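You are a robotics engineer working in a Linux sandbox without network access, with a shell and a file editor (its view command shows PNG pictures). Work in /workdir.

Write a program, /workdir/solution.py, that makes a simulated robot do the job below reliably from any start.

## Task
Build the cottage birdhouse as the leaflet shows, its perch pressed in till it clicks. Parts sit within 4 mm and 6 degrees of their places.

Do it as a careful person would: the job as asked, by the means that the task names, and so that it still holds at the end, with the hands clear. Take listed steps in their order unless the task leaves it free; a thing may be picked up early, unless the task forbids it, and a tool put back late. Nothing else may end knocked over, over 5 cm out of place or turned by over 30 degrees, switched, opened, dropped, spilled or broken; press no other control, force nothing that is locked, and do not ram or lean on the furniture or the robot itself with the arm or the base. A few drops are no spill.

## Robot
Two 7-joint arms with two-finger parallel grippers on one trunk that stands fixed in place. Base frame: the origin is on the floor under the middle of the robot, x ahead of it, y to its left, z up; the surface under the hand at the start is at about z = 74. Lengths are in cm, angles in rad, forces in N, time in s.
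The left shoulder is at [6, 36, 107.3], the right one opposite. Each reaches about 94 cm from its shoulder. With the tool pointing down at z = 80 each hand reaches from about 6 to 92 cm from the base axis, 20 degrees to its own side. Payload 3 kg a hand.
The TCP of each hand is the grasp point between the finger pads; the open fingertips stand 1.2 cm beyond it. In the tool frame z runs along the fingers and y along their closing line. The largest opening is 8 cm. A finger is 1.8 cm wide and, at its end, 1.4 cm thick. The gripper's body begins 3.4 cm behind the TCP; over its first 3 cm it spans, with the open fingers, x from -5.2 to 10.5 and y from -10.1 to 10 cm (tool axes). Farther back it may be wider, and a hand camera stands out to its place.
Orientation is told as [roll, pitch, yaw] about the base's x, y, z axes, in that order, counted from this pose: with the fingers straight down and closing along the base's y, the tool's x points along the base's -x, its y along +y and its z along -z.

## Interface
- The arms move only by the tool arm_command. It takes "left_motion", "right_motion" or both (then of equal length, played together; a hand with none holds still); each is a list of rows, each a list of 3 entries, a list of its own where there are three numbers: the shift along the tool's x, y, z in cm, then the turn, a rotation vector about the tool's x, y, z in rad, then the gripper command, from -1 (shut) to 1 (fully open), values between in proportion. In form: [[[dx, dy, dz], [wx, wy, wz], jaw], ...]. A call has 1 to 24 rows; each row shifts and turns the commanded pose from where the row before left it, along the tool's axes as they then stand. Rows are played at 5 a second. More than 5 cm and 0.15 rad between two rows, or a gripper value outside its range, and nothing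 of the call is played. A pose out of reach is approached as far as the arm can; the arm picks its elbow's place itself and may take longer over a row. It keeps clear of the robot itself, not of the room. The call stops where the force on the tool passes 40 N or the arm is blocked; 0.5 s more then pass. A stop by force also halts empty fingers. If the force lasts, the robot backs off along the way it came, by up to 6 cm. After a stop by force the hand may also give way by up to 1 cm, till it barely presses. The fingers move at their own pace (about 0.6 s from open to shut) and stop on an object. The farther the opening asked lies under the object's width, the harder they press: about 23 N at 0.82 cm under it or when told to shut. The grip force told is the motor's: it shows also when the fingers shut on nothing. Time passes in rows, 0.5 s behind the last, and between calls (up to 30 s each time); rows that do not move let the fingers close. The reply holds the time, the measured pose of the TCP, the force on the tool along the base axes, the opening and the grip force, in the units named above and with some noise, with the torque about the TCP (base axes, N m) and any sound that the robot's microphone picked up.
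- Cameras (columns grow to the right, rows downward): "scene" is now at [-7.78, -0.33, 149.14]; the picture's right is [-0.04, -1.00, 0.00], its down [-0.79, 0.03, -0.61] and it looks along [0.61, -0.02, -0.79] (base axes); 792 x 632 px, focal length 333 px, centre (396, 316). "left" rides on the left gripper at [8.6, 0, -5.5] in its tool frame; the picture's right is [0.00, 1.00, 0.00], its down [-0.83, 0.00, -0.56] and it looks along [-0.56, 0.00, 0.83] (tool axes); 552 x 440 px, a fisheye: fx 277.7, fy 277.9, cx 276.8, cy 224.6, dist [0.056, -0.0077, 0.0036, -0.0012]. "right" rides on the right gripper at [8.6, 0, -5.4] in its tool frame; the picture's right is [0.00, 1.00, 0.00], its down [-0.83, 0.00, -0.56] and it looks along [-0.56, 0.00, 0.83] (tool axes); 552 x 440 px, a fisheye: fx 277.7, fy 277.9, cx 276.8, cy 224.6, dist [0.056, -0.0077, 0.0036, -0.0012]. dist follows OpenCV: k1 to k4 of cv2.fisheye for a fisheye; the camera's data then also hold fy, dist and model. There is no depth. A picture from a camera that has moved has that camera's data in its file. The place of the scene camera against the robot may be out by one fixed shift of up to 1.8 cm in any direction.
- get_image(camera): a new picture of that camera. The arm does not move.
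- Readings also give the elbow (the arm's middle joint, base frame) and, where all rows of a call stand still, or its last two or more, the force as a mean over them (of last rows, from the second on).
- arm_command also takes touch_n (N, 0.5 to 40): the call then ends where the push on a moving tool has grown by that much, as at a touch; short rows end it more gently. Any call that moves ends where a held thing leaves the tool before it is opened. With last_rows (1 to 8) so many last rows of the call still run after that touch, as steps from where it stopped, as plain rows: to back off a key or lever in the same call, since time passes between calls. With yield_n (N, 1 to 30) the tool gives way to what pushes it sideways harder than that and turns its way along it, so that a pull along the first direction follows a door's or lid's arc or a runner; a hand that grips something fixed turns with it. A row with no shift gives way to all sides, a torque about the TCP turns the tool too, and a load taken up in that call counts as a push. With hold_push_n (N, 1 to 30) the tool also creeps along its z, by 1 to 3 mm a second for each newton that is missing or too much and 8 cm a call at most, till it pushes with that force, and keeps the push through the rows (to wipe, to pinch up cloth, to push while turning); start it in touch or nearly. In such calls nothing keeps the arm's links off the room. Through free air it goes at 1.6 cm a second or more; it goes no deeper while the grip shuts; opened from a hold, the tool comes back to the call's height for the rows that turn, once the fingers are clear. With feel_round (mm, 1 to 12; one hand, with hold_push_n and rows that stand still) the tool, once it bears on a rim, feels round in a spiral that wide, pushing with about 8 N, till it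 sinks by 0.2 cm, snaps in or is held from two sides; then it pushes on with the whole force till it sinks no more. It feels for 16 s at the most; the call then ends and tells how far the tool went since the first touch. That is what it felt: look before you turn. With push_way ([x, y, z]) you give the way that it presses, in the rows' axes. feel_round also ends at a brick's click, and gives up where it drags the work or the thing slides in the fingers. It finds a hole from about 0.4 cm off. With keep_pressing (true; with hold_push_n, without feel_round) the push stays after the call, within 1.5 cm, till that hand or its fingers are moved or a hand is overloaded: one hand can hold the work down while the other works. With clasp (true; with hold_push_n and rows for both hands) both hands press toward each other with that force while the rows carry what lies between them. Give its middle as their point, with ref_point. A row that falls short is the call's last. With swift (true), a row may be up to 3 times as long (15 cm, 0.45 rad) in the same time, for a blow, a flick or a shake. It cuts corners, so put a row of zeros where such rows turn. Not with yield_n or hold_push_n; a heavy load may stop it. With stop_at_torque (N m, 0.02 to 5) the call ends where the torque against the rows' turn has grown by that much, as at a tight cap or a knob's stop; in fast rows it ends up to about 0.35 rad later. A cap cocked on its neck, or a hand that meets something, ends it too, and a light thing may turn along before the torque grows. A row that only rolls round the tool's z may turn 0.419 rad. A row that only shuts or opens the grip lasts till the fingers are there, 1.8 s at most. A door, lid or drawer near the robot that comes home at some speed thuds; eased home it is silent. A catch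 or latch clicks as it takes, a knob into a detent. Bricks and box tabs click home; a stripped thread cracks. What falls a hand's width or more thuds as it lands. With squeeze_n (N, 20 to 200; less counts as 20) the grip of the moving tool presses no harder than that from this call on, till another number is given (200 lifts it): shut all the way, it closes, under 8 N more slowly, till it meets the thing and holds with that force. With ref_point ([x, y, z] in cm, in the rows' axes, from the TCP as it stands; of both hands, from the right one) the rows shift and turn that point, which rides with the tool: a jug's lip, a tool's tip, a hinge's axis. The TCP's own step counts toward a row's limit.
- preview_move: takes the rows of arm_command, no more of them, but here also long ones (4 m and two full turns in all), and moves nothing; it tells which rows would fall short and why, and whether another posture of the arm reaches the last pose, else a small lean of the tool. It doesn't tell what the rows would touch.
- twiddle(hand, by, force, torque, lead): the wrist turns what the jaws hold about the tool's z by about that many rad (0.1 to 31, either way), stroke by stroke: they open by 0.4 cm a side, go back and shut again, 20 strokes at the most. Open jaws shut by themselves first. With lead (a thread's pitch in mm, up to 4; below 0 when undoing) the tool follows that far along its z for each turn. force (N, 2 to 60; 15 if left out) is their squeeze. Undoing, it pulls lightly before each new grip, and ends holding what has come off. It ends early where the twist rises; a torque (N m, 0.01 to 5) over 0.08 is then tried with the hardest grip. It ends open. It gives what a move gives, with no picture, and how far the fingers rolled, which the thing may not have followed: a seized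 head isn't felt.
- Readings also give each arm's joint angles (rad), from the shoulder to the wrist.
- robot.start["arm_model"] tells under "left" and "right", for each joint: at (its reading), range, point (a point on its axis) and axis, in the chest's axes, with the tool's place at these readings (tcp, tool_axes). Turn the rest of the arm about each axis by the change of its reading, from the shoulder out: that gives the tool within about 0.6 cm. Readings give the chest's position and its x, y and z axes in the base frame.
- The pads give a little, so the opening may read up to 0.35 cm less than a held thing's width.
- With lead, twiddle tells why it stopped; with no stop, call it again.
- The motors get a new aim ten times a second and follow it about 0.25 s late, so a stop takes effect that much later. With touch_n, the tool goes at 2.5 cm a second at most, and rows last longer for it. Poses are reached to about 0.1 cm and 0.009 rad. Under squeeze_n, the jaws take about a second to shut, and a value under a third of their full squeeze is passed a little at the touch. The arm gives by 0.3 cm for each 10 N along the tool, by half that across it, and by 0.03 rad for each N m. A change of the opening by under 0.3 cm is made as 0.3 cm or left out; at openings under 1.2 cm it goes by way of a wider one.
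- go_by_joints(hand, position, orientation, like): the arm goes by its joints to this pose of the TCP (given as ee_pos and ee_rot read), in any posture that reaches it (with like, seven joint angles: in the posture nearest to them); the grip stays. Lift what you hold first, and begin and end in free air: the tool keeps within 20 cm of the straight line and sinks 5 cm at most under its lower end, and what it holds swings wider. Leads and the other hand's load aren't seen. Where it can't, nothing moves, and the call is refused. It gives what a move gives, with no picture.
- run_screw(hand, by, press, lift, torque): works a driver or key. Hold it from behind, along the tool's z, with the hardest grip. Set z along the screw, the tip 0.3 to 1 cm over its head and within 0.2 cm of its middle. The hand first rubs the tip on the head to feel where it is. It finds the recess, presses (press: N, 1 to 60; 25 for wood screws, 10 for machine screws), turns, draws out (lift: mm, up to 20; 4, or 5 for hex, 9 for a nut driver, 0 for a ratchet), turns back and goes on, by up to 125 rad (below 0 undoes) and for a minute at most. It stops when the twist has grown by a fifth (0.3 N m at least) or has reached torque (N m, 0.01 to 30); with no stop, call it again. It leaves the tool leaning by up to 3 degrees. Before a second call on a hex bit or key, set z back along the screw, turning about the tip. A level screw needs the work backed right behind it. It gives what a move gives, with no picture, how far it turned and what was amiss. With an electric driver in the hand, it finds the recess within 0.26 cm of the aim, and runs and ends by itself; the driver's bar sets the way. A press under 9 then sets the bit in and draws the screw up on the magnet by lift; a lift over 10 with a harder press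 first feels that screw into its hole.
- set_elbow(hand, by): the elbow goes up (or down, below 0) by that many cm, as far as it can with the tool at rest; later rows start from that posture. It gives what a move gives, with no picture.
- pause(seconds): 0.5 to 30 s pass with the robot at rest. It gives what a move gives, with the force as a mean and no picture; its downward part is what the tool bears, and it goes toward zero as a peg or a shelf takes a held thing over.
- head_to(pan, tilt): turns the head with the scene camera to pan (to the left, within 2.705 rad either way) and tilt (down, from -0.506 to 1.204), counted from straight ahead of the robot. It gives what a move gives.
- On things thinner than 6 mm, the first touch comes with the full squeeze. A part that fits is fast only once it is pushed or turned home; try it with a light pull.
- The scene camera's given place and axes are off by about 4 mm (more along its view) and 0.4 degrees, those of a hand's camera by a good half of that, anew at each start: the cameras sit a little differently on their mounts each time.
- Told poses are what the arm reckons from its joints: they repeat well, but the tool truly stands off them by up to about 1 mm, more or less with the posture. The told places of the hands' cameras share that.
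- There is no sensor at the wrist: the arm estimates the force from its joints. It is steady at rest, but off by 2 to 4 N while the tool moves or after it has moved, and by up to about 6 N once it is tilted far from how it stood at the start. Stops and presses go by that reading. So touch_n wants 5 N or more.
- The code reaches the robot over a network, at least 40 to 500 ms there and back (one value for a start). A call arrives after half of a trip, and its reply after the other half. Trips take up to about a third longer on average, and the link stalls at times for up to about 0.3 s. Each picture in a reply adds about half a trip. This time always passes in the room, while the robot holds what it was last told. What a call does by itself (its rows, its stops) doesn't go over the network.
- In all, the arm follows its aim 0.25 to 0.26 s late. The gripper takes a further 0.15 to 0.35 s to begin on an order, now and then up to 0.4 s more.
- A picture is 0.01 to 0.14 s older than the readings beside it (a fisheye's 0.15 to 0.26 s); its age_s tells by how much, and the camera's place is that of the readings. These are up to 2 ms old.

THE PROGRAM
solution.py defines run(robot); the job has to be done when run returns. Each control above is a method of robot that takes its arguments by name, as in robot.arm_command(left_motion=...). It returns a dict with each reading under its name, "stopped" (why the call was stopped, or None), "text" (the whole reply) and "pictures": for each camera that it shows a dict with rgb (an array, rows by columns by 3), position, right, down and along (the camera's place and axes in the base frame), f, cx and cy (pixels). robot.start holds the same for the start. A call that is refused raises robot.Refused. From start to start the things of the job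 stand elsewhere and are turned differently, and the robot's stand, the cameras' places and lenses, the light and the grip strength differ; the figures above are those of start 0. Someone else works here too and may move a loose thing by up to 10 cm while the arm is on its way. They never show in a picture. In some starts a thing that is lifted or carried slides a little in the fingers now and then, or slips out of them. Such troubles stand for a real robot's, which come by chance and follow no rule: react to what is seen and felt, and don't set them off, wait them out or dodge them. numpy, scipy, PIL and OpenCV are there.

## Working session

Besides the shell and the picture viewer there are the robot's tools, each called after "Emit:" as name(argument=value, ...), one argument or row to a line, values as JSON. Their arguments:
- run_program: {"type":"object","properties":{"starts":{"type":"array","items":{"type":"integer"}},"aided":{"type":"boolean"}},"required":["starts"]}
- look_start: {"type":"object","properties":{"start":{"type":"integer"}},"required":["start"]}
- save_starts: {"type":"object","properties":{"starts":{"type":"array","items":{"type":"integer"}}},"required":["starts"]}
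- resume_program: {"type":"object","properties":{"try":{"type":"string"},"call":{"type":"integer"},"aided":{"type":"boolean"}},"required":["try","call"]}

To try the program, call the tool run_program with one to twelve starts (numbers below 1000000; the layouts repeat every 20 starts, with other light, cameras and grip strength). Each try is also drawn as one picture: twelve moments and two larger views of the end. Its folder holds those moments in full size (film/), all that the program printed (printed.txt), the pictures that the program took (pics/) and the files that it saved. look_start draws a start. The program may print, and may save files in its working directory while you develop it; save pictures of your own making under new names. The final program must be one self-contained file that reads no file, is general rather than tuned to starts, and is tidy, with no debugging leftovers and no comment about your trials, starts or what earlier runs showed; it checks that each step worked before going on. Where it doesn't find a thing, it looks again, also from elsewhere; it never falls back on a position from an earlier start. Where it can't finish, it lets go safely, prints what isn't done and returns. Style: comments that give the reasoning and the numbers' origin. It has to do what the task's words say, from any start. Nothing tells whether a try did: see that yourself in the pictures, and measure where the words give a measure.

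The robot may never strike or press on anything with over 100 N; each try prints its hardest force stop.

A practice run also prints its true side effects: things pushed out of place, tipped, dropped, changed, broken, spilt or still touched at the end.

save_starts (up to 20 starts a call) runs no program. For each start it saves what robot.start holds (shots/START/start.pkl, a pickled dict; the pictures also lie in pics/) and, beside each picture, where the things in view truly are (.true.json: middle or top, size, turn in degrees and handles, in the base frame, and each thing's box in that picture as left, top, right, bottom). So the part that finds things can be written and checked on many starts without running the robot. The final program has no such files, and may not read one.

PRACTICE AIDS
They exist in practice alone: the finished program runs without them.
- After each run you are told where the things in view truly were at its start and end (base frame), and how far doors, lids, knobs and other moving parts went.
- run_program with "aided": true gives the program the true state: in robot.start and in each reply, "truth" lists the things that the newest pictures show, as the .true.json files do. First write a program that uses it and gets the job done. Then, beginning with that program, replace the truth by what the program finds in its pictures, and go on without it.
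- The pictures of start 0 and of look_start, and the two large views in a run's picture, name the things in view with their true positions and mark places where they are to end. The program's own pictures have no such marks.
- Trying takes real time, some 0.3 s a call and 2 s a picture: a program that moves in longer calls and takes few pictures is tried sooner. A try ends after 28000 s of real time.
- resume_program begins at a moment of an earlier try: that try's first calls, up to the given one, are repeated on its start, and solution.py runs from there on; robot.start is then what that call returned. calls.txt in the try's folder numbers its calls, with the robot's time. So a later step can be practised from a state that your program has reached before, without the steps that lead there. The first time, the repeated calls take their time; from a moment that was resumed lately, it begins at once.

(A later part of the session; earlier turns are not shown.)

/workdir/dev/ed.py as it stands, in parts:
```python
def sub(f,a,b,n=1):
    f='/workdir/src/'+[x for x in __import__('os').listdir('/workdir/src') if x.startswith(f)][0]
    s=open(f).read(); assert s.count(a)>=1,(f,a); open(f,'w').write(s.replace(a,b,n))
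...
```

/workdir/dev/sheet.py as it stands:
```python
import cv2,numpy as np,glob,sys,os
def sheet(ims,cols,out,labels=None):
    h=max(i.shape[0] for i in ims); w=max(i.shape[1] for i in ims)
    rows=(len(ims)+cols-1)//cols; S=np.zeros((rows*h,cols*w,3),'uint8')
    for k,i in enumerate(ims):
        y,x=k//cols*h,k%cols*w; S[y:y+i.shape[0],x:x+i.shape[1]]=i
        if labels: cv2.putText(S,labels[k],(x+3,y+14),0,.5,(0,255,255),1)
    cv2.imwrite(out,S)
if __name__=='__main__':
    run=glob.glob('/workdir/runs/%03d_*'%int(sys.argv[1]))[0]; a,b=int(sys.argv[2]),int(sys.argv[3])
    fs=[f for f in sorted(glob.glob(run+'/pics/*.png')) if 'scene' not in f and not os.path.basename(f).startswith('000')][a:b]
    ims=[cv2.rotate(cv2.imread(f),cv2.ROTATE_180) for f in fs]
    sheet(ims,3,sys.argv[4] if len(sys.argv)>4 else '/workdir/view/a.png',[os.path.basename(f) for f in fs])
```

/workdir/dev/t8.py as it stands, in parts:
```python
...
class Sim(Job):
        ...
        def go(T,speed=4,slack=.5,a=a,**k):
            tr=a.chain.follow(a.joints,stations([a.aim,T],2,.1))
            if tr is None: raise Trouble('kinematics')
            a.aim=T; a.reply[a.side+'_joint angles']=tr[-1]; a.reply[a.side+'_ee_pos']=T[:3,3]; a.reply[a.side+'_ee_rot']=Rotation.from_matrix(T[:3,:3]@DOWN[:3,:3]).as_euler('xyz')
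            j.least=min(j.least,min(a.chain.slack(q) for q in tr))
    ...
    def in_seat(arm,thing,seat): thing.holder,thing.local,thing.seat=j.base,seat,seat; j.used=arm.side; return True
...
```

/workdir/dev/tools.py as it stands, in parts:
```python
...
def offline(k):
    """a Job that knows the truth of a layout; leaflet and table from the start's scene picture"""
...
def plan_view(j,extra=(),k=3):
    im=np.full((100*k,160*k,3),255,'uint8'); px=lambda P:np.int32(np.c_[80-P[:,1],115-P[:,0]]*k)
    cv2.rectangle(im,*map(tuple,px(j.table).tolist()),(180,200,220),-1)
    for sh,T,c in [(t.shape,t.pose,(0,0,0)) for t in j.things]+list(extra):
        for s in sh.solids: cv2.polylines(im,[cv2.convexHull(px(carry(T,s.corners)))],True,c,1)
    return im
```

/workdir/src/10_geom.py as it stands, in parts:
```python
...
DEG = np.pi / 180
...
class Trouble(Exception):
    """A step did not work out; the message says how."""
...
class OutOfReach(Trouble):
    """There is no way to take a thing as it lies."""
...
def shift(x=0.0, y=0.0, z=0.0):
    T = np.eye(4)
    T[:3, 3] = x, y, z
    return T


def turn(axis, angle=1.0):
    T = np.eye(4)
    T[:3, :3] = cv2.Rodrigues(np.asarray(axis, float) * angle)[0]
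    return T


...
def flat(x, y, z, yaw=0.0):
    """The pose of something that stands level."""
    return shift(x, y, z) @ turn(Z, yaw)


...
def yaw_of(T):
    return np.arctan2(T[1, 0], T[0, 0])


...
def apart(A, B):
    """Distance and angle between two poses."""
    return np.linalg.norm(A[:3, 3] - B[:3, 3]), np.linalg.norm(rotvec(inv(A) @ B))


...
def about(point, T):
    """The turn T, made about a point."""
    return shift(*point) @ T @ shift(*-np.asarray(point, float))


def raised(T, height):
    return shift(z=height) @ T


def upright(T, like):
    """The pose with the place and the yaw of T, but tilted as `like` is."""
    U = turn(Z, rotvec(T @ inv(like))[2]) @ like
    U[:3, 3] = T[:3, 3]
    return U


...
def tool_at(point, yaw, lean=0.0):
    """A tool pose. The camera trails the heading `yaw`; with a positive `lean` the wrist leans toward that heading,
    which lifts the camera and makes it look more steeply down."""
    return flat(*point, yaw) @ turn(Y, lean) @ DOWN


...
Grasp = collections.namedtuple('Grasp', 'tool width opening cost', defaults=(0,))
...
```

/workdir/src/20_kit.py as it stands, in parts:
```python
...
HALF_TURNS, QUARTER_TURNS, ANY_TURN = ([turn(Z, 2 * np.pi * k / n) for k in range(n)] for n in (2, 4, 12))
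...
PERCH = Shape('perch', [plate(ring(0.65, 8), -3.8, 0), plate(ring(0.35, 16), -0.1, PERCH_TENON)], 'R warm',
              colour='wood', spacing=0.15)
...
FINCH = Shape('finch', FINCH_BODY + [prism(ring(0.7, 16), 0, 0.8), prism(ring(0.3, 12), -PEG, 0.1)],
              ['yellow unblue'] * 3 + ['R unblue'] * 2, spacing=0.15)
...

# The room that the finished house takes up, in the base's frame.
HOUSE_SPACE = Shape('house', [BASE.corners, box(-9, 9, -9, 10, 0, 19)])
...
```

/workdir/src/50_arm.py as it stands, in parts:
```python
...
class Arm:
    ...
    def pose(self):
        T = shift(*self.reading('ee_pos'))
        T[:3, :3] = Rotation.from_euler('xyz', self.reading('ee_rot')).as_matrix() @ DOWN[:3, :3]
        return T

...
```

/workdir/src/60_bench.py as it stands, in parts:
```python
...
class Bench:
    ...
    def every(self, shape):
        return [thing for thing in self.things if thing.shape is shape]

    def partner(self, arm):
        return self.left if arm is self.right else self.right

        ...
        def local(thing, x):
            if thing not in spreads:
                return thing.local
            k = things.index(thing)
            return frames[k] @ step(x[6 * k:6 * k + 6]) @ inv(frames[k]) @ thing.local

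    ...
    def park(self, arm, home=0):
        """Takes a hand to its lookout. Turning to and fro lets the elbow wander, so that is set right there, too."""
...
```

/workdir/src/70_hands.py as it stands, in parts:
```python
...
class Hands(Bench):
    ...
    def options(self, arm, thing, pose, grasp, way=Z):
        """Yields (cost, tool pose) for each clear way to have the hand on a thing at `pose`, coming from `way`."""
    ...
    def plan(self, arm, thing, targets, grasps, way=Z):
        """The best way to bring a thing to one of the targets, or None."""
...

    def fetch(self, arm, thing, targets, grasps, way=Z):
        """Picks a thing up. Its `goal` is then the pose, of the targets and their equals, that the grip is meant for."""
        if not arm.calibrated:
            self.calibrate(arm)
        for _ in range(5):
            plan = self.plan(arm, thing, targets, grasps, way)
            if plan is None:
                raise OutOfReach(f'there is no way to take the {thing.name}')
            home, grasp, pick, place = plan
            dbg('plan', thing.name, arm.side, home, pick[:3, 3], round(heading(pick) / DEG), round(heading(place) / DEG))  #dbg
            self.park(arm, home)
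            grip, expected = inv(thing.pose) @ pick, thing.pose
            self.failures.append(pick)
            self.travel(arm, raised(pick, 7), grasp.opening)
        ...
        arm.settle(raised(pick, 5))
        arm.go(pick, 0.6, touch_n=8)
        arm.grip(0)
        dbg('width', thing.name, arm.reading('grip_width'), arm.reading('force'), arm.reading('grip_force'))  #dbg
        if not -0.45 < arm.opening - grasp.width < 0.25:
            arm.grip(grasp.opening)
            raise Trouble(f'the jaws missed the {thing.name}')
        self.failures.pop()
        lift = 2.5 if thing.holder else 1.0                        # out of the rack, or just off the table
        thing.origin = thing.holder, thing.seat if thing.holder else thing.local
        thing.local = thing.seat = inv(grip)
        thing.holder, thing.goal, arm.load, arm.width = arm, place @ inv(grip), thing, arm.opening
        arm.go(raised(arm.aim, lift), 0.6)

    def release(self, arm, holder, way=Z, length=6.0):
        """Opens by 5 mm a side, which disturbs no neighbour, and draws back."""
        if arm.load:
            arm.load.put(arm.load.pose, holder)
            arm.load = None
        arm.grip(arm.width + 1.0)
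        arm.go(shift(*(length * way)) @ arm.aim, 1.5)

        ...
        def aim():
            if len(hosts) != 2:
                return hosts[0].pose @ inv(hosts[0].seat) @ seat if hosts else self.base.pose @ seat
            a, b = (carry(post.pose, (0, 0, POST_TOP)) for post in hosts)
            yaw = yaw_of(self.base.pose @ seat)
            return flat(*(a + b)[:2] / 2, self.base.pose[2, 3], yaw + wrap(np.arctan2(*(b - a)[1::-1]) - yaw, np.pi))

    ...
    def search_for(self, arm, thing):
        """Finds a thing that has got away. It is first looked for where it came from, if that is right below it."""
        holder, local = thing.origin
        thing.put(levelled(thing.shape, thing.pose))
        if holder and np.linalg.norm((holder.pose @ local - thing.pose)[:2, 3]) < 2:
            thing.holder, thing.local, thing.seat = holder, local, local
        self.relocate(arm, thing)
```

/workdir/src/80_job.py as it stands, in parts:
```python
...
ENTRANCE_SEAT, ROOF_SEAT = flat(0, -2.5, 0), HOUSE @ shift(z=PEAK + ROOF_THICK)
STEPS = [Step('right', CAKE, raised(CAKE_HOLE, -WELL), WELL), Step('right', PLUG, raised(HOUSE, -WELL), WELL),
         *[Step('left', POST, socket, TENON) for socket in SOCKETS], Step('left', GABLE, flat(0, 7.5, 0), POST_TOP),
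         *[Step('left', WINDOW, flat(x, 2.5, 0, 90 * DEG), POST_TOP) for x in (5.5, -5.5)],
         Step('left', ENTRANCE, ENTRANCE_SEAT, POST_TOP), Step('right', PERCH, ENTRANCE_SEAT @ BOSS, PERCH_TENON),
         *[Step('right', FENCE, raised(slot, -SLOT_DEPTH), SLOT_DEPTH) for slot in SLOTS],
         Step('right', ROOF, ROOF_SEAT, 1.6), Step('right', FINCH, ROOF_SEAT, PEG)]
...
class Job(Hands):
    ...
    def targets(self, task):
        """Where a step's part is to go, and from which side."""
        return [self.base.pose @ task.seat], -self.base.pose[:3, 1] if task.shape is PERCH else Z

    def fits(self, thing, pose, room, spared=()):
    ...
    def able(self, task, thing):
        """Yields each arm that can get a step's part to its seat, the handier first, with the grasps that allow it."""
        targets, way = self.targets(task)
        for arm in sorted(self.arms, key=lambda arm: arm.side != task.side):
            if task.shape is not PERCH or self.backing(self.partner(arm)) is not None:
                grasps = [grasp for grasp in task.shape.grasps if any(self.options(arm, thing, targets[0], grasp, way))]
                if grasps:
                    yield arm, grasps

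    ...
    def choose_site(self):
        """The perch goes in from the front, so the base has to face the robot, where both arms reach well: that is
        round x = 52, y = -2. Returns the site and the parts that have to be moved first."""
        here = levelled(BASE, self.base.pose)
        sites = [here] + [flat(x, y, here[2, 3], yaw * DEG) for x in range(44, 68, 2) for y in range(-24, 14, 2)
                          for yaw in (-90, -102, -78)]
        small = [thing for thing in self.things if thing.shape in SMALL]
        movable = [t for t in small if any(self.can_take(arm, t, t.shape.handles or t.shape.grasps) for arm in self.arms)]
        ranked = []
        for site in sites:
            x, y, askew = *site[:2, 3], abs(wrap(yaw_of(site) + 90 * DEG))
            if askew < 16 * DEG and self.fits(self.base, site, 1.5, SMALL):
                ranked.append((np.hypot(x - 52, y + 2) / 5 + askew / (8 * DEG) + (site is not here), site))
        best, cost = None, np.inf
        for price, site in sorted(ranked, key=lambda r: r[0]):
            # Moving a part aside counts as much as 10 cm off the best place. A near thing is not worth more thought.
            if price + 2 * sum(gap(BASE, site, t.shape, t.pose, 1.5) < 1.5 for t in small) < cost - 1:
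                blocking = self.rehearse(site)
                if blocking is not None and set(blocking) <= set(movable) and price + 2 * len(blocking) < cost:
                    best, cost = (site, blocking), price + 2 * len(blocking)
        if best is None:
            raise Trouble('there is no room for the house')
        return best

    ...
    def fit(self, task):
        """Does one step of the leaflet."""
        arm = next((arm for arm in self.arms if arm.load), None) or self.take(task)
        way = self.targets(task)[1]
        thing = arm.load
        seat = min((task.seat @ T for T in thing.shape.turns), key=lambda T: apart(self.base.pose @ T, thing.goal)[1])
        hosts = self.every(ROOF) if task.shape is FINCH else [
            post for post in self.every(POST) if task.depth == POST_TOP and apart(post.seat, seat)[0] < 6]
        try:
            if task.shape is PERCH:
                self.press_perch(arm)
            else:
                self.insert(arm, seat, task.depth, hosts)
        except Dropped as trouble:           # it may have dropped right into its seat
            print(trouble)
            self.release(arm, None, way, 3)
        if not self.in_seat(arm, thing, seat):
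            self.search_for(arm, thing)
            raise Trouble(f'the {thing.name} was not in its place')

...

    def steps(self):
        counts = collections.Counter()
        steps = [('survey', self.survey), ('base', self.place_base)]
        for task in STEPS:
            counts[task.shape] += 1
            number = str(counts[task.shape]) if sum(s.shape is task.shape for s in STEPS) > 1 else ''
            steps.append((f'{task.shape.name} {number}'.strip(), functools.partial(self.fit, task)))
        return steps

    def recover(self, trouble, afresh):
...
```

```bash
cd /workdir && cat dev/t8.py dev/t9.py dev/dry.sh dev/tools.py dev/hook.py dev/mk.py dev/sum.sh dev/summ.py dev/log.sh; nproc; ls runs 2>/dev/null | tail -5; ls
```

```text
# offline dry run of planning and travel on the true layouts
exec(open('/workdir/dev/tools.py').read())
import io,contextlib
def dbg(*a): pass
class Sim(Job):
    pass
def rig(j):
    for a in j.arms:
        def go(T,speed=4,slack=.5,a=a,**k):
            tr=a.chain.follow(a.joints,stations([a.aim,T],2,.1))
            if tr is None: raise Trouble('kinematics')
            a.aim=T; a.reply[a.side+'_joint angles']=tr[-1]; a.reply[a.side+'_ee_pos']=T[:3,3]; a.reply[a.side+'_ee_rot']=Rotation.from_matrix(T[:3,:3]@DOWN[:3,:3]).as_euler('xyz')
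            j.least=min(j.least,min(a.chain.slack(q) for q in tr))
        def grip(o,a=a): a.reply[a.side+'_grip_width']=o or j.w
        def home(k,a=a): a.aim=a.lookout; a.reply[a.side+'_joint angles']=a.homes[k]
        a.go=a.glide=a.settle=go; a.grip=grip; a.go_home=home; a.calibrated=True; go(a.lookout)
        a.feel=lambda way,l,s,f,go=go,a=a:(go(shift(*(way*(l-.05)))@a.aim),0)[1]
        a.heard=lambda *s:True
    plan=j.plan
    def p(*a,**k):
        r=plan(*a,**k)
        if r: j.w=r.grasp.width; j.g=r
        return r
    j.plan=p; j.relocate=lambda *a:True; j.sight=lambda *a,**k:None; j.line_up=lambda *a,**k:None; j.enter_boss=lambda arm,wall,out:arm.go(wall.pose@BOSS@inv(arm.load.local))
    def in_seat(arm,thing,seat): thing.holder,thing.local,thing.seat=j.base,seat,seat; j.used=arm.side; return True
    j.in_seat=in_seat
    cs=j.choose_site
    def c():
        t=time.time(); s,b=cs(); print('site',s[:2,3].round(),round(yaw_of(s)/DEG),[x.name[-5:] for x in b],'%.0fs'%(time.time()-t),end=' '); return s,b
    j.choose_site=c
def dry(k,j=None):
    j=j or offline(k); j.least=9; rig(j); print(k,end=': ')
    for (name,act),task in zip(j.steps()[1:],[None]+STEPS):
        j.least=9
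        try: act()
        except Trouble as e: print('FAIL',name,e,DBG.get('why'),end=''); break
        if task and j.used!=task.side: print(f'[{name}: {j.used}]',end=' ')
        if task and j.g.home: print(f'{name[-7:]}:h{j.g.home}',end=' ')
        if j.least<.03: print(f'({name} slack {j.least:.2f})',end=' ')
    print(flush=True); return j
if __name__=='__main__':
    for k in map(int,sys.argv[1:]): dry(k)
import sys; _a=sys.argv; sys.argv=['x']; __name__='m'
exec(open('/workdir/dev/t8.py').read())
def upto(k,stop):
    j=offline(k); j.least=9; rig(j)
    for name,act in j.steps()[1:]:
        if stop in name: break
        act()
    for a in j.arms: j.park(a)
    return j
def why(j,arm,thing,pose,g,way=Z,n=4):
    sp=(thing,thing.holder,j.base)
    for T in thing.shape.turns[:n]:
        tool=pose@T@g.tool; o=[]
        for h in arm.homes:
            ar=arm.arch(h,arm.lookout,tool,tool[2,3]+8); o.append(ar and '%.2f/%.1f'%(ar.slack,j.arm_room(arm,ar.joints)))
        print('  ',arm.side,tool[:3,3].round(),'h %d'%(heading(tool)/DEG),'room',*['%.2f'%j.room(arm,shift(*(k*way))@tool,g.opening,sp,1.5) for k in (0,2.5,7)],*o)
cd /workdir; python3 dev/t8.py 0 1 2 3 4 5 6 7 8 9 > /tmp/a.txt 2>&1 & python3 dev/t8.py 10 11 12 13 14 15 16 17 18 19 > /tmp/b.txt 2>&1; wait; cat /tmp/a.txt /tmp/b.txt | sed 's/picket //g; s/corner //g; s/there is //' | cut -c1-220
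import sys,glob,pickle,json,os,time
sys.path.insert(0,'/workdir/dev')
from geo import load,rect
from sheet import sheet
for _f in sorted(glob.glob('/workdir/src/*.py')): exec(compile(open(_f).read(),_f,'exec'))
np.set_printoptions(precision=3,suppress=True,linewidth=160)
def draw(sightings,poses=None,k=3,pad=25,gain=1.2,rot=True):
    s0=sightings[0]; uv=np.vstack([s.uv for s in sightings])
    h,w=s0.view.rgb.shape[:2]
    if len(uv)==0: uv=np.array([[0,0],[w,h]])
    x0,y0=np.maximum(uv.min(0)-pad,0).astype(int); x1,y1=np.minimum(uv.max(0)+pad,[w,h]).astype(int)
    if k>20: k=k/max(x1-x0,y1-y0)
    im=np.clip(s0.view.rgb[y0:y1,x0:x1,::-1]*gain,0,255).astype('uint8'); im=cv2.resize(im,None,fx=k,fy=k,interpolation=cv2.INTER_CUBIC)
    for i,s in enumerate(sightings):
        p=s.uv if poses is None else s.view.pixels(carry(poses[i],s.points))
        if not hasattr(s,'seen'): continue
        m=((p-s.seen)*s.normal).sum(1)
        for q,f,e in zip(p,s.found,m):
            c=(0,255,0) if f and abs(e)<.5 else (0,200,255) if f and abs(e)<1 else (0,0,255)
            cv2.circle(im,tuple(np.round(((q-[x0,y0]+.5)*k-.5)*16).astype(int)),16,c,-1,cv2.LINE_AA,4)
    return cv2.rotate(im,cv2.ROTATE_180) if rot and s0.view.dist is not None else im
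def rundir(run,start=None): return glob.glob('/workdir/runs/%03d_start%s'%(run,'*' if start is None else start))[0]
def views(run,start=None,mounts=None):
    d=rundir(run,start); L=pickle.load(open(d+'/views.pkl','rb'))
    fs=[f for f in glob.glob(d+'/pics/*.png') if 'scene' not in f and not os.path.basename(f).startswith('000')]
    fs.sort(key=lambda f:int(os.path.basename(f).split('_')[0])); fs=fs[len(fs)-len(L):] if len(fs)>len(L) else fs
    out=[]
    for l,f in zip(L,fs):
        v=View(dict(l['pic'],rgb=cv2.imread(f)[:,:,::-1])); m=l['mount'] if mounts is None else mounts[l['side']]
        v.tool=v.pose@inv(CAMERA); v.tool[:3,3]=l['pose'][:3,3]; v.pose=v.tool@CAMERA@(np.eye(4) if m is None else m); v.screens=[(fingers(round(l['opening'],1)),v.tool),(PALM,v.tool)]
        v.log=l; v.file=f; v.side=l['side']; v.n=len(out); out.append(v)
    return out
def truth(start):
    t=json.load(open(f'/workdir/shots/{start%20}/pics/000_scene.true.json'))['things']; o={}
    for x in t:
        n=x['name'].split()[-1] if 'wall' not in x['name'] else x['name'].split()[0]; c=x['centre']; F=lambda z:flat(c[0],c[1],z,x['yaw']*DEG)
        T={'base':F(76.2),'plug':F(74),'cake':F(74),'post':F(76.1),'window':F(74.8),'gable':F(74.8),'entrance':F(74.8)@shift(0,.45,0),'fence':F(74.6),'roof':F(84),
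           'finch':F(74.9)@turn(X,90*DEG)@shift(.1,0,-1.4),'perch':F(74.6)@shift(0,1.5,0)}[n]
        o.setdefault(n,[]).append(T)
    return o
def ortho(v,T,xr,yr,ppc=20,gain=1.3,tick=1):
    xs=np.arange(xr[0],xr[1],1/ppc); ys=np.arange(yr[1],yr[0],-1/ppc); XX,YY=np.meshgrid(xs,ys)
    uv=v.project(carry(T,np.stack([XX,YY,0*XX],-1))).astype('float32')
    im=np.clip(cv2.remap(v.rgb[:,:,::-1].copy(),uv[...,0],uv[...,1],cv2.INTER_CUBIC)*gain,0,255).astype('uint8')
    if tick:
        for x in np.arange(np.ceil(xr[0]/tick)*tick,xr[1],tick):
            u=int(round((x-xr[0])*ppc)); cv2.putText(im,'%g'%x,(u+1,10),0,.35,(0,255,255),1)
            for y in np.arange(np.ceil(yr[0]/tick)*tick,yr[1],tick): cv2.drawMarker(im,(u,int(round((yr[1]-y)*ppc))),(255,255,0),cv2.MARKER_CROSS,3)
        for y in np.arange(np.ceil(yr[0]/tick)*tick,yr[1],tick): cv2.putText(im,'%g'%y,(0,int(round((yr[1]-y)*ppc))-1),0,.35,(0,255,255),1)
    return im

_SHAPES={s.name:s for s in list(globals().values()) if isinstance(s,Shape)}
class FakeArm:
    def __init__(s,side,pose): s.side,s.pose,s.aim=side,pose,pose
def bench_at(v,cls=None):
    """the job's state when view v was taken"""
    st=v.log['state']; b=(cls or Job).__new__(cls or Job)
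    b.arms=b.left,b.right=[FakeArm(sd,v.tool if sd==v.side else d['aim']) for sd,d in zip(('left','right'),st['arms'])]
    b.things=[Thing(_SHAPES[n],T) for n,T,_ in st['things']]
    ob=lambda h: None if h is None else getattr(b,h) if isinstance(h,str) else b.things[h]
    for t,(_,_,h) in zip(b.things,st['things']): t.holder=ob(h)
    for t,T in zip(b.things,st.get('seats',())): t.seat=T
    for a,d in zip(b.arms,st['arms']): a.load=ob(d['load']); a.look=lambda:v
    b.__dict__.update(st['extra']); b.base=(b.every(BASE) or [None])[0]; v.arm=getattr(b,v.side)
    return b
def last(only=None,**k):
    S,P,_,_=_DBG['align']; i=[j for j in range(len(S)) if only is None or j in only]
    return draw([S[j] for j in i],[P[j] for j in i],**k)
def oldviews(run,mounts,w={'left':(0.006,-.005,-.036),'right':(-.189,-.135,.043)},opening=8.0):
    out=[]
    for f in sorted(glob.glob(rundir(run)+'/pics/*.png')):
        n=os.path.basename(f)[:-4]; side=n.split('_')[1]
        if side=='scene' or n.startswith('000'): continue
        v=View(load(run,n)); v.tool=shift(*-np.array(w[side]))@v.pose@inv(CAMERA); v.pose=v.tool@CAMERA@mounts[side]
        v.screens=[(fingers(opening),v.tool),(PALM,v.tool)]; v.side=side; v.n=n; out.append(v)
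    return out
def faces(shape,pose,vs,screens=(),spread=(.2,.2,.02,.002,.002,.03),reaches=(8,5,3,3),dist=32,show=True,sig=.15):
    """multi-view pose fit, then an offset for each face; returns pose, views used"""
    vs=[v for v in vs if np.linalg.norm(v.pose[:3,3]-carry(pose,shape.middle))<dist and v.shows(v.project(carry(pose,shape.middle)),40)]
    F=shift(*carry(pose,shape.middle)); mv=lambda x:F@step(x)@inv(F)@pose
    x,su=align([(v,shape,v.screens+list(screens)) for v in vs],lambda x:[inv(v.pose)@mv(x) for v in vs],spread,reaches)
    S,P,_,_=_DBG['align']; print(shape.name,[v.n for v in vs],x,su.round(2))
    keys={}; rows=[]
    for i,(s,T) in enumerate(zip(S,P)):
        if not len(s.points): continue
        m=s.misses(T); base=s.view.pixels(carry(T,s.points))
        for j,k in enumerate(s.k):
            if not s.found[j]: continue
            n1,n2,p=shape.face1[k],shape.face2[k],shape.points[k]; D=np.linalg.pinv(np.array([n1,n2])); r={}
            for n,d,second in ((n1,D[:,0],0),(n2,D[:,1],1)):
                key=(*(n.round(2)+0.),round(n@p,2))
                if shape.mark[k] and second and np.abs(n).max()<.999: key=('ring',round(shape.mark[k]))
                elif 1e-3<abs(n[np.abs(n).argsort()[1]]) and len(shape.solids[0].normals)>12: key=('round',round(n@p,2))
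                r[keys.setdefault(key,len(keys))]=(s.view.pixels(carry(T,p+.01*d))-base[j])@s.normal[j]/.01
            rows.append((r,m[j],s.weight[j],s.sign[j]))
    A=np.zeros((len(rows),len(keys)+1)); b=np.array([r[1] for r in rows]); w0=np.array([r[2] for r in rows])
    for i,r in enumerate(rows):
        for k,v in r[0].items(): A[i,k]=v
        A[i,-1]=r[3]
    d=np.zeros(A.shape[1]); pri=np.diag(np.r_[np.full(len(keys),sig**-2.),.1**-2])
    for sc in (3,2,1,.7,.7):
        w=w0/(1+((b+A@d)/sc)**2)**2; H=A.T@(w[:,None]*A)+pri; d=np.linalg.solve(H,-A.T@(w*b))
    sd=np.sqrt(np.diag(np.linalg.inv(H)))
    if show: print('  ',*[f'{tuple(float(q) if not isinstance(q,str) else q for q in k)}:{d[i]:+.2f}' for k,i in sorted(keys.items(),key=lambda t:str(t[0])) if sd[i]<.03],'bias %.2f'%d[-1])
    return mv(x),S,P
DBG=_DBG
if os.path.exists('/workdir/view/a.png'): os.remove('/workdir/view/a.png')
class OffRobot:
    def __init__(s,k): s.start=pickle.load(open(f'/workdir/shots/{k%20}/start.pkl','rb'))
def offline(k):
    """a Job that knows the truth of a layout; leaflet and table from the start's scene picture"""
    r=OffRobot(k); j=Job(r); t=truth(k)
    for a in j.arms: a.aim=a.lookout; a.reaches=lambda *p:True; a.reply=dict(a.reply); a.reply[a.side+'_joint angles']=a.homes[0]
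    ref={BASE:t['base'][0],ROOF:t['roof'][0],WALL_RACK:t['window'][1]@shift(0,3,-.8),POST_RACK:t['post'][1]@shift(0,2.9,-2.1),FENCE_RACK:t['fence'][0]@shift(0,2.6,-.6),CAKE:t['cake'][0],FINCH:t['finch'][0],PLUG:t['plug'][0],PERCH:t['perch'][0]}
    for sh,T in ref.items():
        th=Thing(sh,T); j.things+=[th]+[Thing(p,U,th) for p,U in sh.stock]
    j.base=j.things[0]; f=f'/workdir/dev/cache_leaf{k%20}.pkl'
    if not os.path.exists(f):
        sc=View(r.start['pictures']['scene']); j.set_head_right.__func__
        x,su=align([(sc,BASE,[])],lambda x:[inv(shift(*x)@sc.pose)@j.base.pose],[1,1,1],(10,8,5,3,2)); sc.pose=shift(*x)@sc.pose
        j.table=Search(sc).table(); pickle.dump((j.table,j.seek(LEAFLET,[sc],j.things)),open(f,'wb'))
    j.table,L=pickle.load(open(f,'rb'))
    if L is not None: j.things.append(Thing(LEAFLET,L))
    return j
def plan_view(j,extra=(),k=3):
    im=np.full((100*k,160*k,3),255,'uint8'); px=lambda P:np.int32(np.c_[80-P[:,1],115-P[:,0]]*k)
    cv2.rectangle(im,*map(tuple,px(j.table).tolist()),(180,200,220),-1)
    for sh,T,c in [(t.shape,t.pose,(0,0,0)) for t in j.things]+list(extra):
        for s in sh.solids: cv2.polylines(im,[cv2.convexHull(px(carry(T,s.corners)))],True,c,1)
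    return im


# ---- development hook: records every view, saves the state after each step, resumes
import pickle as _pk, base64 as _b64, traceback as _tb, time as _time
_LOG = []; _CALLS = []
import builtins as _bi
_TXT = open('log.txt', 'w')
def dbg(*a): _bi.print('   .', *a, file=_TXT, flush=True)
def print(*a):
    _bi.print(*a, file=_TXT, flush=True)
    if not str(a[0]).startswith('=='): _bi.print(*[str(x)[:110] for x in a])
_SHAPES = {s.name: s for s in globals().values() if isinstance(s, Shape)}
_JOB = []
def _state(job):
    ix = lambda h: None if h is None else h.side if isinstance(h, Arm) else job.things.index(h)
    extra = {k: v for k, v in job.__dict__.items() if k not in ('robot', 'things', 'left', 'right', 'arms', 'base') and not callable(v)}
    return dict(things=[(t.name, t.local.copy(), ix(t.holder)) for t in job.things], extra=extra, seats=[t.seat for t in job.things],
                arms=[dict(aim=a.aim.copy(), jaw=a.jaw, calibrated=a.calibrated, width=a.width, mount=a.mount, load=ix(a.load)) for a in job.arms])
def _restore(job, st):
    job.things = [Thing(_SHAPES[n], T) for n, T, _ in st['things']]
    ob = lambda h: None if h is None else getattr(job, h) if isinstance(h, str) else job.things[h]
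    for t, (_, _, h) in zip(job.things, st['things']): t.holder = ob(h)
    for t, T in zip(job.things, st.get('seats', ())): t.seat = T
    for a, d in zip(job.arms, st['arms']): a.__dict__.update(d, load=ob(d['load']))
    job.__dict__.update(st['extra']); job.base = (job.every(BASE) or [None])[0]
class _Robot:
    def __init__(s, r): s.r, s.n, s.start, s.last = r, 0, r.start, r.start
    def __getattr__(s, k):
        if k == 'Refused': return s.r.Refused
        def f(**a):
            s.n += 1; s.last = getattr(s.r, k)(**a)
            if k == 'get_image': s.image = s.last
            else: _CALLS.append((s.n, k, a, {q: x for q, x in s.last.items() if q not in ('pictures', 'truth') and (q != 'text' or k != 'arm_command' or len(x) < 3000)}))
            t = s.last.get('text', '')
            if s.last.get('stopped') or 'sound' in t.lower() or 'heard' in t.lower():
                dbg('call', s.n, k, 'stopped:', s.last.get('stopped'), '|', [l[:150] for l in t.split('\n') if ('sound' in l.lower() or 'heard' in l.lower()) and 'truth' not in l])
            return s.last
        return f
_look0 = Arm.look
def _look(self):
    v = _look0(self); r = self.robot.image
    v.n = len(_LOG); v.truth = r.get('truth')
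    _LOG.append(dict(side=self.side, pic={k: x for k, x in r['pictures'][self.side].items() if k != 'rgb'}, opening=self.opening, mount=self.mount,
                     aim=self.aim, pose=self.pose, call=self.robot.n, state=_state(_JOB[0]) if _JOB else None))
    return v
Arm.look = _look
def _save(): _pk.dump(_LOG, open('views.pkl', 'wb')); _pk.dump(_CALLS, open('calls.pkl', 'wb'))
np.set_printoptions(precision=3, suppress=True, linewidth=160)
_FROM, _TO, _STATE, _CALL0 = None, None, None, 0
def _dev_run(robot):
    robot = _Robot(robot)
    robot.n = _CALL0
    job = Job(robot); _JOB.append(job); states = {}
    if _STATE: _restore(job, _pk.loads(_b64.b64decode(_STATE)))
    steps = job.steps(); names = [n for n, _ in steps]
    ix = lambda k: [i for i, n in enumerate(names) if k in n][0]; lo = ix(_FROM) if _FROM else 0; hi = ix(_TO) + 1 if _TO else len(names)
    def wrap_step(name, action):
        def f():
            print('==', name, 'call', robot.n, 'clock', job.left.reply['clock'], job.right.reply['clock'], 'cpu', round(_time.process_time()))
            if name not in states and robot.n:
                job.left.reply = job.right.reply = robot.pause(seconds=0.5)
                states[name] = dict(call=robot.n, state=_state(job)); _pk.dump(states, open('states.pkl', 'wb'))
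            action()
        return name, f
    try:
        steps = [wrap_step(*s) for s in steps[lo:hi]]
        if hi < len(names): steps.append(wrap_step(names[hi], lambda: None))
        if hasattr(job, 'work'): job.work(steps)
        else:
            for _, f in steps: f()
    except Exception:
        _bi.print(_tb.format_exc()[-900:])
    finally: _save()
def run(robot): _dev_run(robot)
# mk.py [-f STEP RUNDIR] [-t STEP] [extra files]: dev build; with -f prints the call to resume from
import sys,pickle,base64,subprocess,glob
a=sys.argv[1:]; out=''
if '-f' in a:
    k=a.index('-f'); step,run=a[k+1:k+3]; del a[k:k+3]
    d=glob.glob('/workdir/runs/%s*'%run)[0]; s=[v for k,v in pickle.load(open(d+'/states.pkl','rb')).items() if step in k][0]
    out+=f'_FROM={step!r}; _CALL0={s["call"]}; _STATE={base64.b64encode(pickle.dumps(s["state"]))!r}\n'
    print('resume',d.split('/')[-1],'call',s['call'],[l for l in open(d+'/calls.txt') if l.startswith('%d '%s['call'])])
if '-t' in a:
    k=a.index('-t'); out+=f'_TO={a[k+1]!r}\n'; del a[k:k+2]
open('/workdir/dev/_cfg.py','w').write(out)
subprocess.run(['/workdir/build.sh','dev/_cfg.py',*a])
#!/bin/bash
# sum.sh RUNPREFIX: one line a step
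for d in /workdir/runs/$1*; do echo "# $(basename $d)"; grep -v " fit \|line_up\|changed by as much\| rel \| calib\| width \| press " $(ls $d/log.txt $d/printed.txt 2>/dev/null|head -1) | sed 's/^   \. //; s/ call \([0-9]*\) clock.*/ @\1/; s/\(left [-0-9.]*\) \[.*/\1/; s/corner post/post/g; s/ wall//g; s/  */ /g; s/arm_command stopped: //; s/; the commanded pose is now the measured one//' | cut -c1-${2:-130} | tr '\n' ';' | sed 's/==/|/g'; echo; done
import json,pickle,sys
for s in range(20):
    t=json.load(open(f'shots/{s}/pics/000_scene.true.json'))['things']
    o={}
    for x in t: o.setdefault(x['name'],[]).append(x)
    def f(n,i=0):
        if n not in o: return '--'
        x=o[n][i]; return '%3.0f,%3.0f,%4.0f'%(x['centre'][0],x['centre'][1],x['yaw'])
    print('%2d'%s,len(t),'base',f('birdhouse base'),'|post',f('corner post'),'|gable',f('gable wall'),'|roof',f('birdhouse roof'),'|fen',f('picket fence'),'|plug',f('nest plug')[:7],'|cake',f('seed cake')[:7],'|finch',f('carved finch'),'|perch',f('perch'))
#!/bin/bash
# log.sh RUNPREFIX FROMSTEP [N]: compact log
d=$(ls -d /workdir/runs/$1*|head -1); f=$(ls $d/log.txt $d/printed.txt 2>/dev/null|head -1)
awk "/^== $2/{p=1} p" $f | grep -v "changed by as much" | sed 's/corner post/post/g; s/ wall//g; s/rack of the //; s/^   \. //; s/0\.\([0-9]\)/.\1/g; s/  */ /g' | cut -c1-${4:-170} | head -${3:-60}
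2
023_start104
023_start105
023_start107
023_start108
024_start101
__pycache__
build.sh
dev
pics
runs
shots
solution.py
src
start0
view
```

```bash
cd /workdir && python3 dev/summ.py; cat dev/ed.py build.sh; python3 - <<'E'
exec(open('/workdir/dev/tools.py').read())
ims=[]
for k in range(20):
    j=offline(k); im=plan_view(j,k=2); cv2.putText(im,str(k),(5,15),0,.5,(0,0,255),1); ims.append(im[0:200])
cv2.imwrite('view/a.png',np.vstack([np.hstack(ims[i:i+4]) for i in range(0,20,4)]))
E
```

```text
 0 16 base  65,  2,  -2 |post  36, 42,-107 |gable  49, 21, -89 |roof  55,-31, 178 |fen  34,-28, -98 |plug  36,-45 |cake  32,-14 |finch  44, -6,  55 |perch  43,-14,-100
 1 16 base  53, -8,  43 |post  38, 30, -99 |gable  55, 15, -88 |roof  61,-36, -34 |fen  39,-39,-107 |plug  34,-56 |cake  40,-62 |finch  31, -9, 115 |perch  34,-20, -87
 2 16 base  51, -6,  86 |post  47, 33, -69 |gable  45, 16, -98 |roof  59,-38,-171 |fen  30,-37, -55 |plug  44,-58 |cake  52,-24 |finch  37,-53,  40 |perch  29,-10, -71
 3 16 base  61,-14,  91 |post  46, 34,-107 |gable  64, 11,-104 |roof  69,-42,-162 |fen  38,-34, -89 |plug  52,-34 |cake  54,-54 |finch  44, -3,-100 |perch  40,-13, -79
 4 16 base  65, -4, -33 |post  50, 48,-113 |gable  60, 27, -84 |roof  75,-33, -72 |fen  38,-20, -81 |plug  47,-40 |cake  40,-35 |finch  54,-27, 137 |perch  45, -5, -81
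 5 16 base  65, -8,  76 |post  43, 31, -72 |gable  72, 19, -88 |roof  70,-35, 114 |fen  48,-30,-105 |plug  56,-57 |cake  74,-54 |finch  54,-50,  82 |perch  48,-18, -70
 6 16 base  58,  9, -93 |post  51, 44, -83 |gable  75, 32, -89 |roof  72,-18,-109 |fen  44,-19, -91 |plug  53,-47 |cake  44,-46 |finch  54,-28,  58 |perch  53, -5, -65
 7 16 base  67,  5, -90 |post  55, 39, -69 |gable  79, 25, -94 |roof  69,-22,   6 |fen  47,-25, -76 |plug  60,-48 |cake  46,-42 |finch  51, -6,-119 |perch  62, -9,-107
 8 16 base  60, -5,-166 |post  42, 40,-114 |gable  67, 21, -80 |roof  74,-33,   3 |fen  44,-32,-125 |plug  61,-51 |cake  43,-61 |finch  41, -3,  51 |perch  39,-14, -61
 9 16 base  66, -8, -83 |post  54, 39,-107 |gable  70, 18, -83 |roof  78,-32,-109 |fen  54,-29,-119 |plug  55,-48 |cake  43,-47 |finch  79,-48, -31 |perch  42, -9,-111
10 16 base  66, -2,-103 |post  39, 33, -72 |gable  62, 21, -88 |roof  63,-29, 117 |fen  40,-31, -88 |plug  61,-52 |cake  43,-47 |finch  46,-44, -77 |perch  40,-17, -84
11 16 base  58, -8, -90 |post  41, 28, -81 |gable  62, 15, -86 |roof  73,-40, -16 |fen  42,-39, -99 |plug  52,-26 |cake  48,-61 |finch  31,-51, -28 |perch  40,-20,-112
12 16 base  59,  6, 107 |post  49, 48,-101 |gable  67, 31, -83 |roof  80,-22,-158 |fen  50,-28, -78 |plug  64,-37 |cake  40,-37 |finch  56,-12,-118 |perch  48,-12,-101
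13 16 base  72, -7, -25 |post  55, 36, -91 |gable  77, 21, -78 |roof  72,-36, 144 |fen  46,-31,-111 |plug  50,-48 |cake  43,-57 |finch  44,-12,-177 |perch  54,-10,-116
14 16 base  68, -7,  -5 |post  44, 32,-103 |gable  72, 16, -83 |roof  78,-50,  65 |fen  55,-40, -91 |plug  43,-57 |cake  45,-50 |finch  71,-24,-169 |perch  50,-16, -84
15 16 base  70,  6,-113 |post  51, 45,-101 |gable  69, 28, -98 |roof  71,-21,  50 |fen  50,-23, -87 |plug  66,-40 |cake  46,-41 |finch  47,  8,  59 |perch  49,  1,-107
16 16 base  57,  2,-126 |post  58, 39, -84 |gable  60, 24, -91 |roof  68,-29, 112 |fen  44,-27, -77 |plug  40,-44 |cake  71,-55 |finch  56,-53, 142 |perch  52,-18,-103
17 16 base  64,-24, 173 |post  47, 25,-100 |gable  58,  8, -78 |roof  68,-49,  57 |fen  41,-39, -89 |plug  56,-66 |cake  36,-53 |finch  34,-33,  75 |perch  48,-22, -74
18 16 base  51,  8,  82 |post  48, 43, -83 |gable  65, 27, -91 |roof  56,-29, 169 |fen  35,-20, -80 |plug  39,-37 |cake  35,-50 |finch  32,-36,-101 |perch  46, -6, -87
19 16 base  64, -2,-114 |post  50, 33, -79 |gable  65, 19, -93 |roof  78,-32, -77 |fen  46,-28, -93 |plug  59,-41 |cake  51,-54 |finch  61,-23,   3 |perch  46,-14, -74
def sub(f,a,b,n=1):
    f='/workdir/src/'+[x for x in __import__('os').listdir('/workdir/src') if x.startswith(f)][0]
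    s=open(f).read(); assert s.count(a)>=1,(f,a); open(f,'w').write(s.replace(a,b,n))
def cut(f,a,z,b):
    """replace from the start of a up to (not including) z"""
    f='/workdir/src/'+[x for x in __import__('os').listdir('/workdir/src') if x.startswith(f)][0]
    s=open(f).read(); i=s.index(a); j=len(s) if z is None else s.index(z,i); open(f,'w').write(s[:i]+b+s[j:])
#!/bin/bash
# build.sh            -> clean solution.py;  build.sh FILE... -> solution.py with dev hook and extra files
cd /workdir; if [ $# -eq 0 ]; then cat src/*.py | grep -v '#dbg' > solution.py; else cat src/*.py dev/hook.py "$@" > solution.py; fi
python3 -m py_compile solution.py && echo built; date
```

View /workdir/view/a.png

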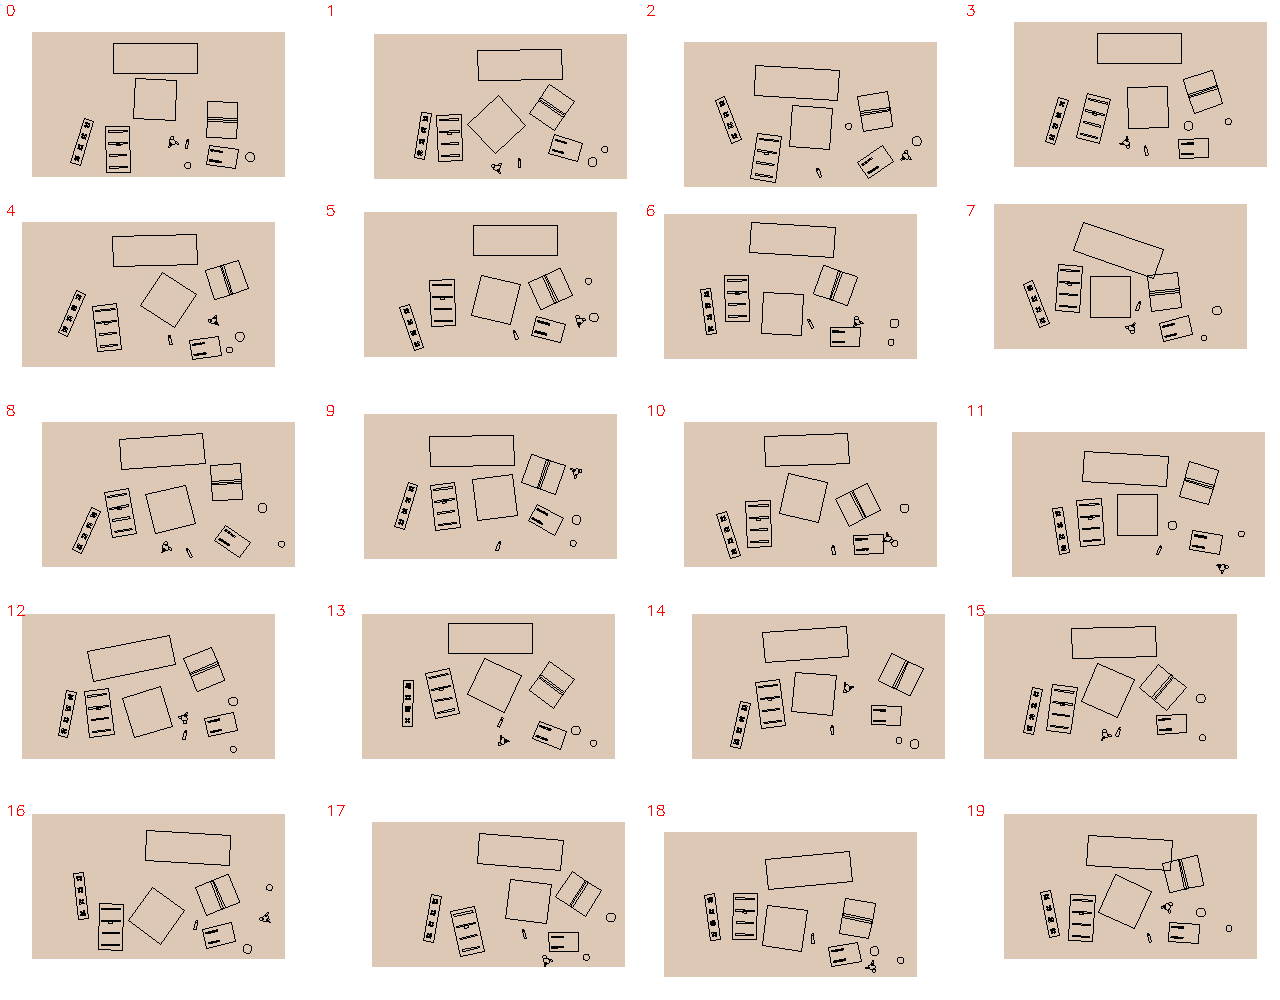

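```bash
cd /workdir && cp -r src /tmp/src_bak2 && python3 - <<'E'
exec(open('dev/ed.py').read())
sub('20_','''# The room that the finished''','''# Once it stands on the ridge it is turned from above, by its flanks.
FINCH_TWIST = [Grasp(tool_at((0, 0, 2.3), yaw), 1.8, 3.4) for yaw in (0, np.pi)]

# The room that the finished''')
sub('70_','''    def fetch(self, arm, thing, targets, grasps, way=Z):
        """Picks a thing up. Its `goal`''','''    def seize(self, arm, thing, targets, grasps, way=Z):
        """Takes hold of a thing. Its `goal`''')
sub('70_','''        lift = 2.5 if thing.holder else 1.0                        # out of the rack, or just off the table
''','')
sub('70_','''        arm.go(raised(arm.aim, lift), 0.6)

''','''
    def fetch(self, arm, thing, targets, grasps, way=Z):
        self.seize(arm, thing, targets, grasps, way)
        arm.go(raised(arm.aim, 2.5 if thing.origin[0] else 1.0), 0.6)      # out of the rack, or just off the table

''')
sub('80_','''        """Where a step's part is to go, and from which side."""
        return [self.base.pose @ task.seat], -self.base.pose[:3, 1] if task.shape is PERCH else Z
''','''        """Where a step's part may go, and from which side. The finch goes in whichever way round suits the arm."""
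        turns = ANY_TURN if task.shape is FINCH else [np.eye(4)]
        return [self.base.pose @ task.seat @ T for T in turns], -self.base.pose[:3, 1] if task.shape is PERCH else Z
''')
sub('80_','''                grasps = [grasp for grasp in task.shape.grasps if any(self.options(arm, thing, targets[0], grasp, way))]
''','''                grasps = [grasp for grasp in task.shape.grasps
                          if any(any(self.options(arm, thing, target, grasp, way)) for target in targets)]
''')
sub('80_','''        seat = min((task.seat @ T for T in thing.shape.turns), key=lambda T: apart(self.base.pose @ T, thing.goal)[1])
''','''        seat = min((task.seat @ T for T in ANY_TURN), key=lambda T: apart(self.base.pose @ T, thing.goal)[1])
''')
sub('80_','''    def steps(self):''','''    def turn_finch(self):
        """Turns the finch on its peg till it sits across the ridge as in the leaflet."""
        finch = self.every(FINCH)[0]
        for _ in range(3):
            if finch.holder is not self.base:
                self.fit(STEPS[-1])
            if abs(yaw_of(finch.local)) < 3 * DEG:
                return
            target = upright(self.base.pose @ shift(*finch.local[:3, 3]), finch.pose)
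            arm = next((arm for arm in (self.right, self.left) if self.plan(arm, finch, [target], FINCH_TWIST)), None)
            if arm is None:
                raise OutOfReach('there is no way to turn the finch')
            self.park(self.partner(arm))
            self.seize(arm, finch, [target], FINCH_TWIST)
            goal = about(arm.aim[:3, 3], turn(Z, yaw_of(self.base.pose) - yaw_of(finch.pose))) @ arm.aim
            arch = arm.arch(arm.joints, arm.aim, goal, 0)
            try:
                for T in arch.path[1:] if arch else ():
                    arm.go(T, 2.0)
            finally:
                self.release(arm, self.base)
            if not self.in_seat(arm, finch, ROOF_SEAT @ turn(Z, yaw_of(finch.local))):
                self.search_for(arm, finch)
        raise Trouble('the finch does not turn')

    def steps(self):''')
sub('80_','''        return steps
''','''        return steps + [('turn of the finch', self.turn_finch)]
''')
sub('80_','''        sites = [here] + [flat(x, y, here[2, 3], yaw * DEG) for x in range(44, 68, 2) for y in range(-24, 14, 2)
                          for yaw in (-90, -102, -78)]''','''        sites = [here] + [flat(x, y, here[2, 3], yaw * DEG) for x in range(44, 68, 2) for y in range(-24, 14, 2)
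                          for yaw in range(-180, 1, 15)]''')
sub('80_','''            if askew < 16 * DEG and self.fits''','''            if askew < 91 * DEG and self.fits''')
sub('80_','''askew / (8 * DEG)''','''askew / (15 * DEG)''')
E
sed -i 's/for (name,act),task in zip(j.steps()\[1:\],\[None\]+STEPS):/for (name,act),task in zip(j.steps()[1:],[None]+STEPS+[None]):/' dev/t8.py; time bash dev/dry.sh
```

```text
0: site [52.  0.] -90 ['finch'] 2s ed cake:h1 st plug:h1  post 1:h1  wall 1:h1 fence 1:h4 
1: site [58. -4.] -90 [] 6s ed cake:h1 st plug:h1  post 1:h1  post 2:h1 [perch: left] fence 1:h2 fence 2:h3 
2: site [52. -4.] -90 [] 2s ed cake:h1 st plug:h1  wall 1:h1 (perch slack -0.00) fence 1:h2 fence 2:h1 
3: site [60. -8.] -90 [] 2s st plug:h1 [perch: left] fence 1:h2 fence 2:h3 
4: site [52. -2.] -90 ['perch'] 2s ed cake:h1 st plug:h1 fence 1:h3 fence 2:h1 
5: site [52. -2.] -90 ['perch'] 4s  post 1:h1 fence 1:h4 fence 2:h3 
6: site [52. -2.] -90 ['perch'] 2s ed cake:h1 fence 1:h3 fence 2:h3 
7: site [54. -2.] -90 ['finch', 'perch'] 4s ed cake:h1 fence 1:h3 fence 2:h3 
8: site [52.  0.] -90 ['finch'] 5s [perch: left] fence 1:h3 
9: site [52. -2.] -90 ['perch'] 2s ed cake:h3 fence 1:h3 fence 2:h3 
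10: FAIL base no room for the house ('perch', False)
11: site [52. -4.] -90 [] 2s st plug:h1  post 1:h1 fence 1:h4 fence 2:h3 
12: site [52.  2.] -90 ['finch'] 5s ed cake:h1 fence 1:h3 fence 2:h3 
13: site [52. -2.] -90 ['finch', 'perch'] 2s ed cake:h3 st plug:h1 fence 1:h3 fence 2:h3 
14: site [52. -6.] -90 ['perch', 'finch'] 8s ed cake:h1 st plug:h1  post 1:h1 FAIL perch no way to take the perch ('post', True)
15: site [52. -2.] -90 ['finch', 'perch'] 3s ed cake:h1 fence 1:h3 fence 2:h3 
16: site [52. -2.] -90 ['perch'] 6s st plug:h3 fence 1:h3 fence 2:h3 
17: site [ 64. -12.] -90 ['finch'] 19s ed cake:h2 FAIL post 1 no clear way for the right hand ('post', True)
18: site [52. -2.] -90 ['perch'] 2s ed cake:h1 st plug:h1 fence 1:h1 fence 2:h1 [finch: left] 
19: site [52. -2.] -90 [] 2s fence 1:h3 fence 2:h3 
real	4m20.183s
user	5m34.469s
sys	0m0.253s
```

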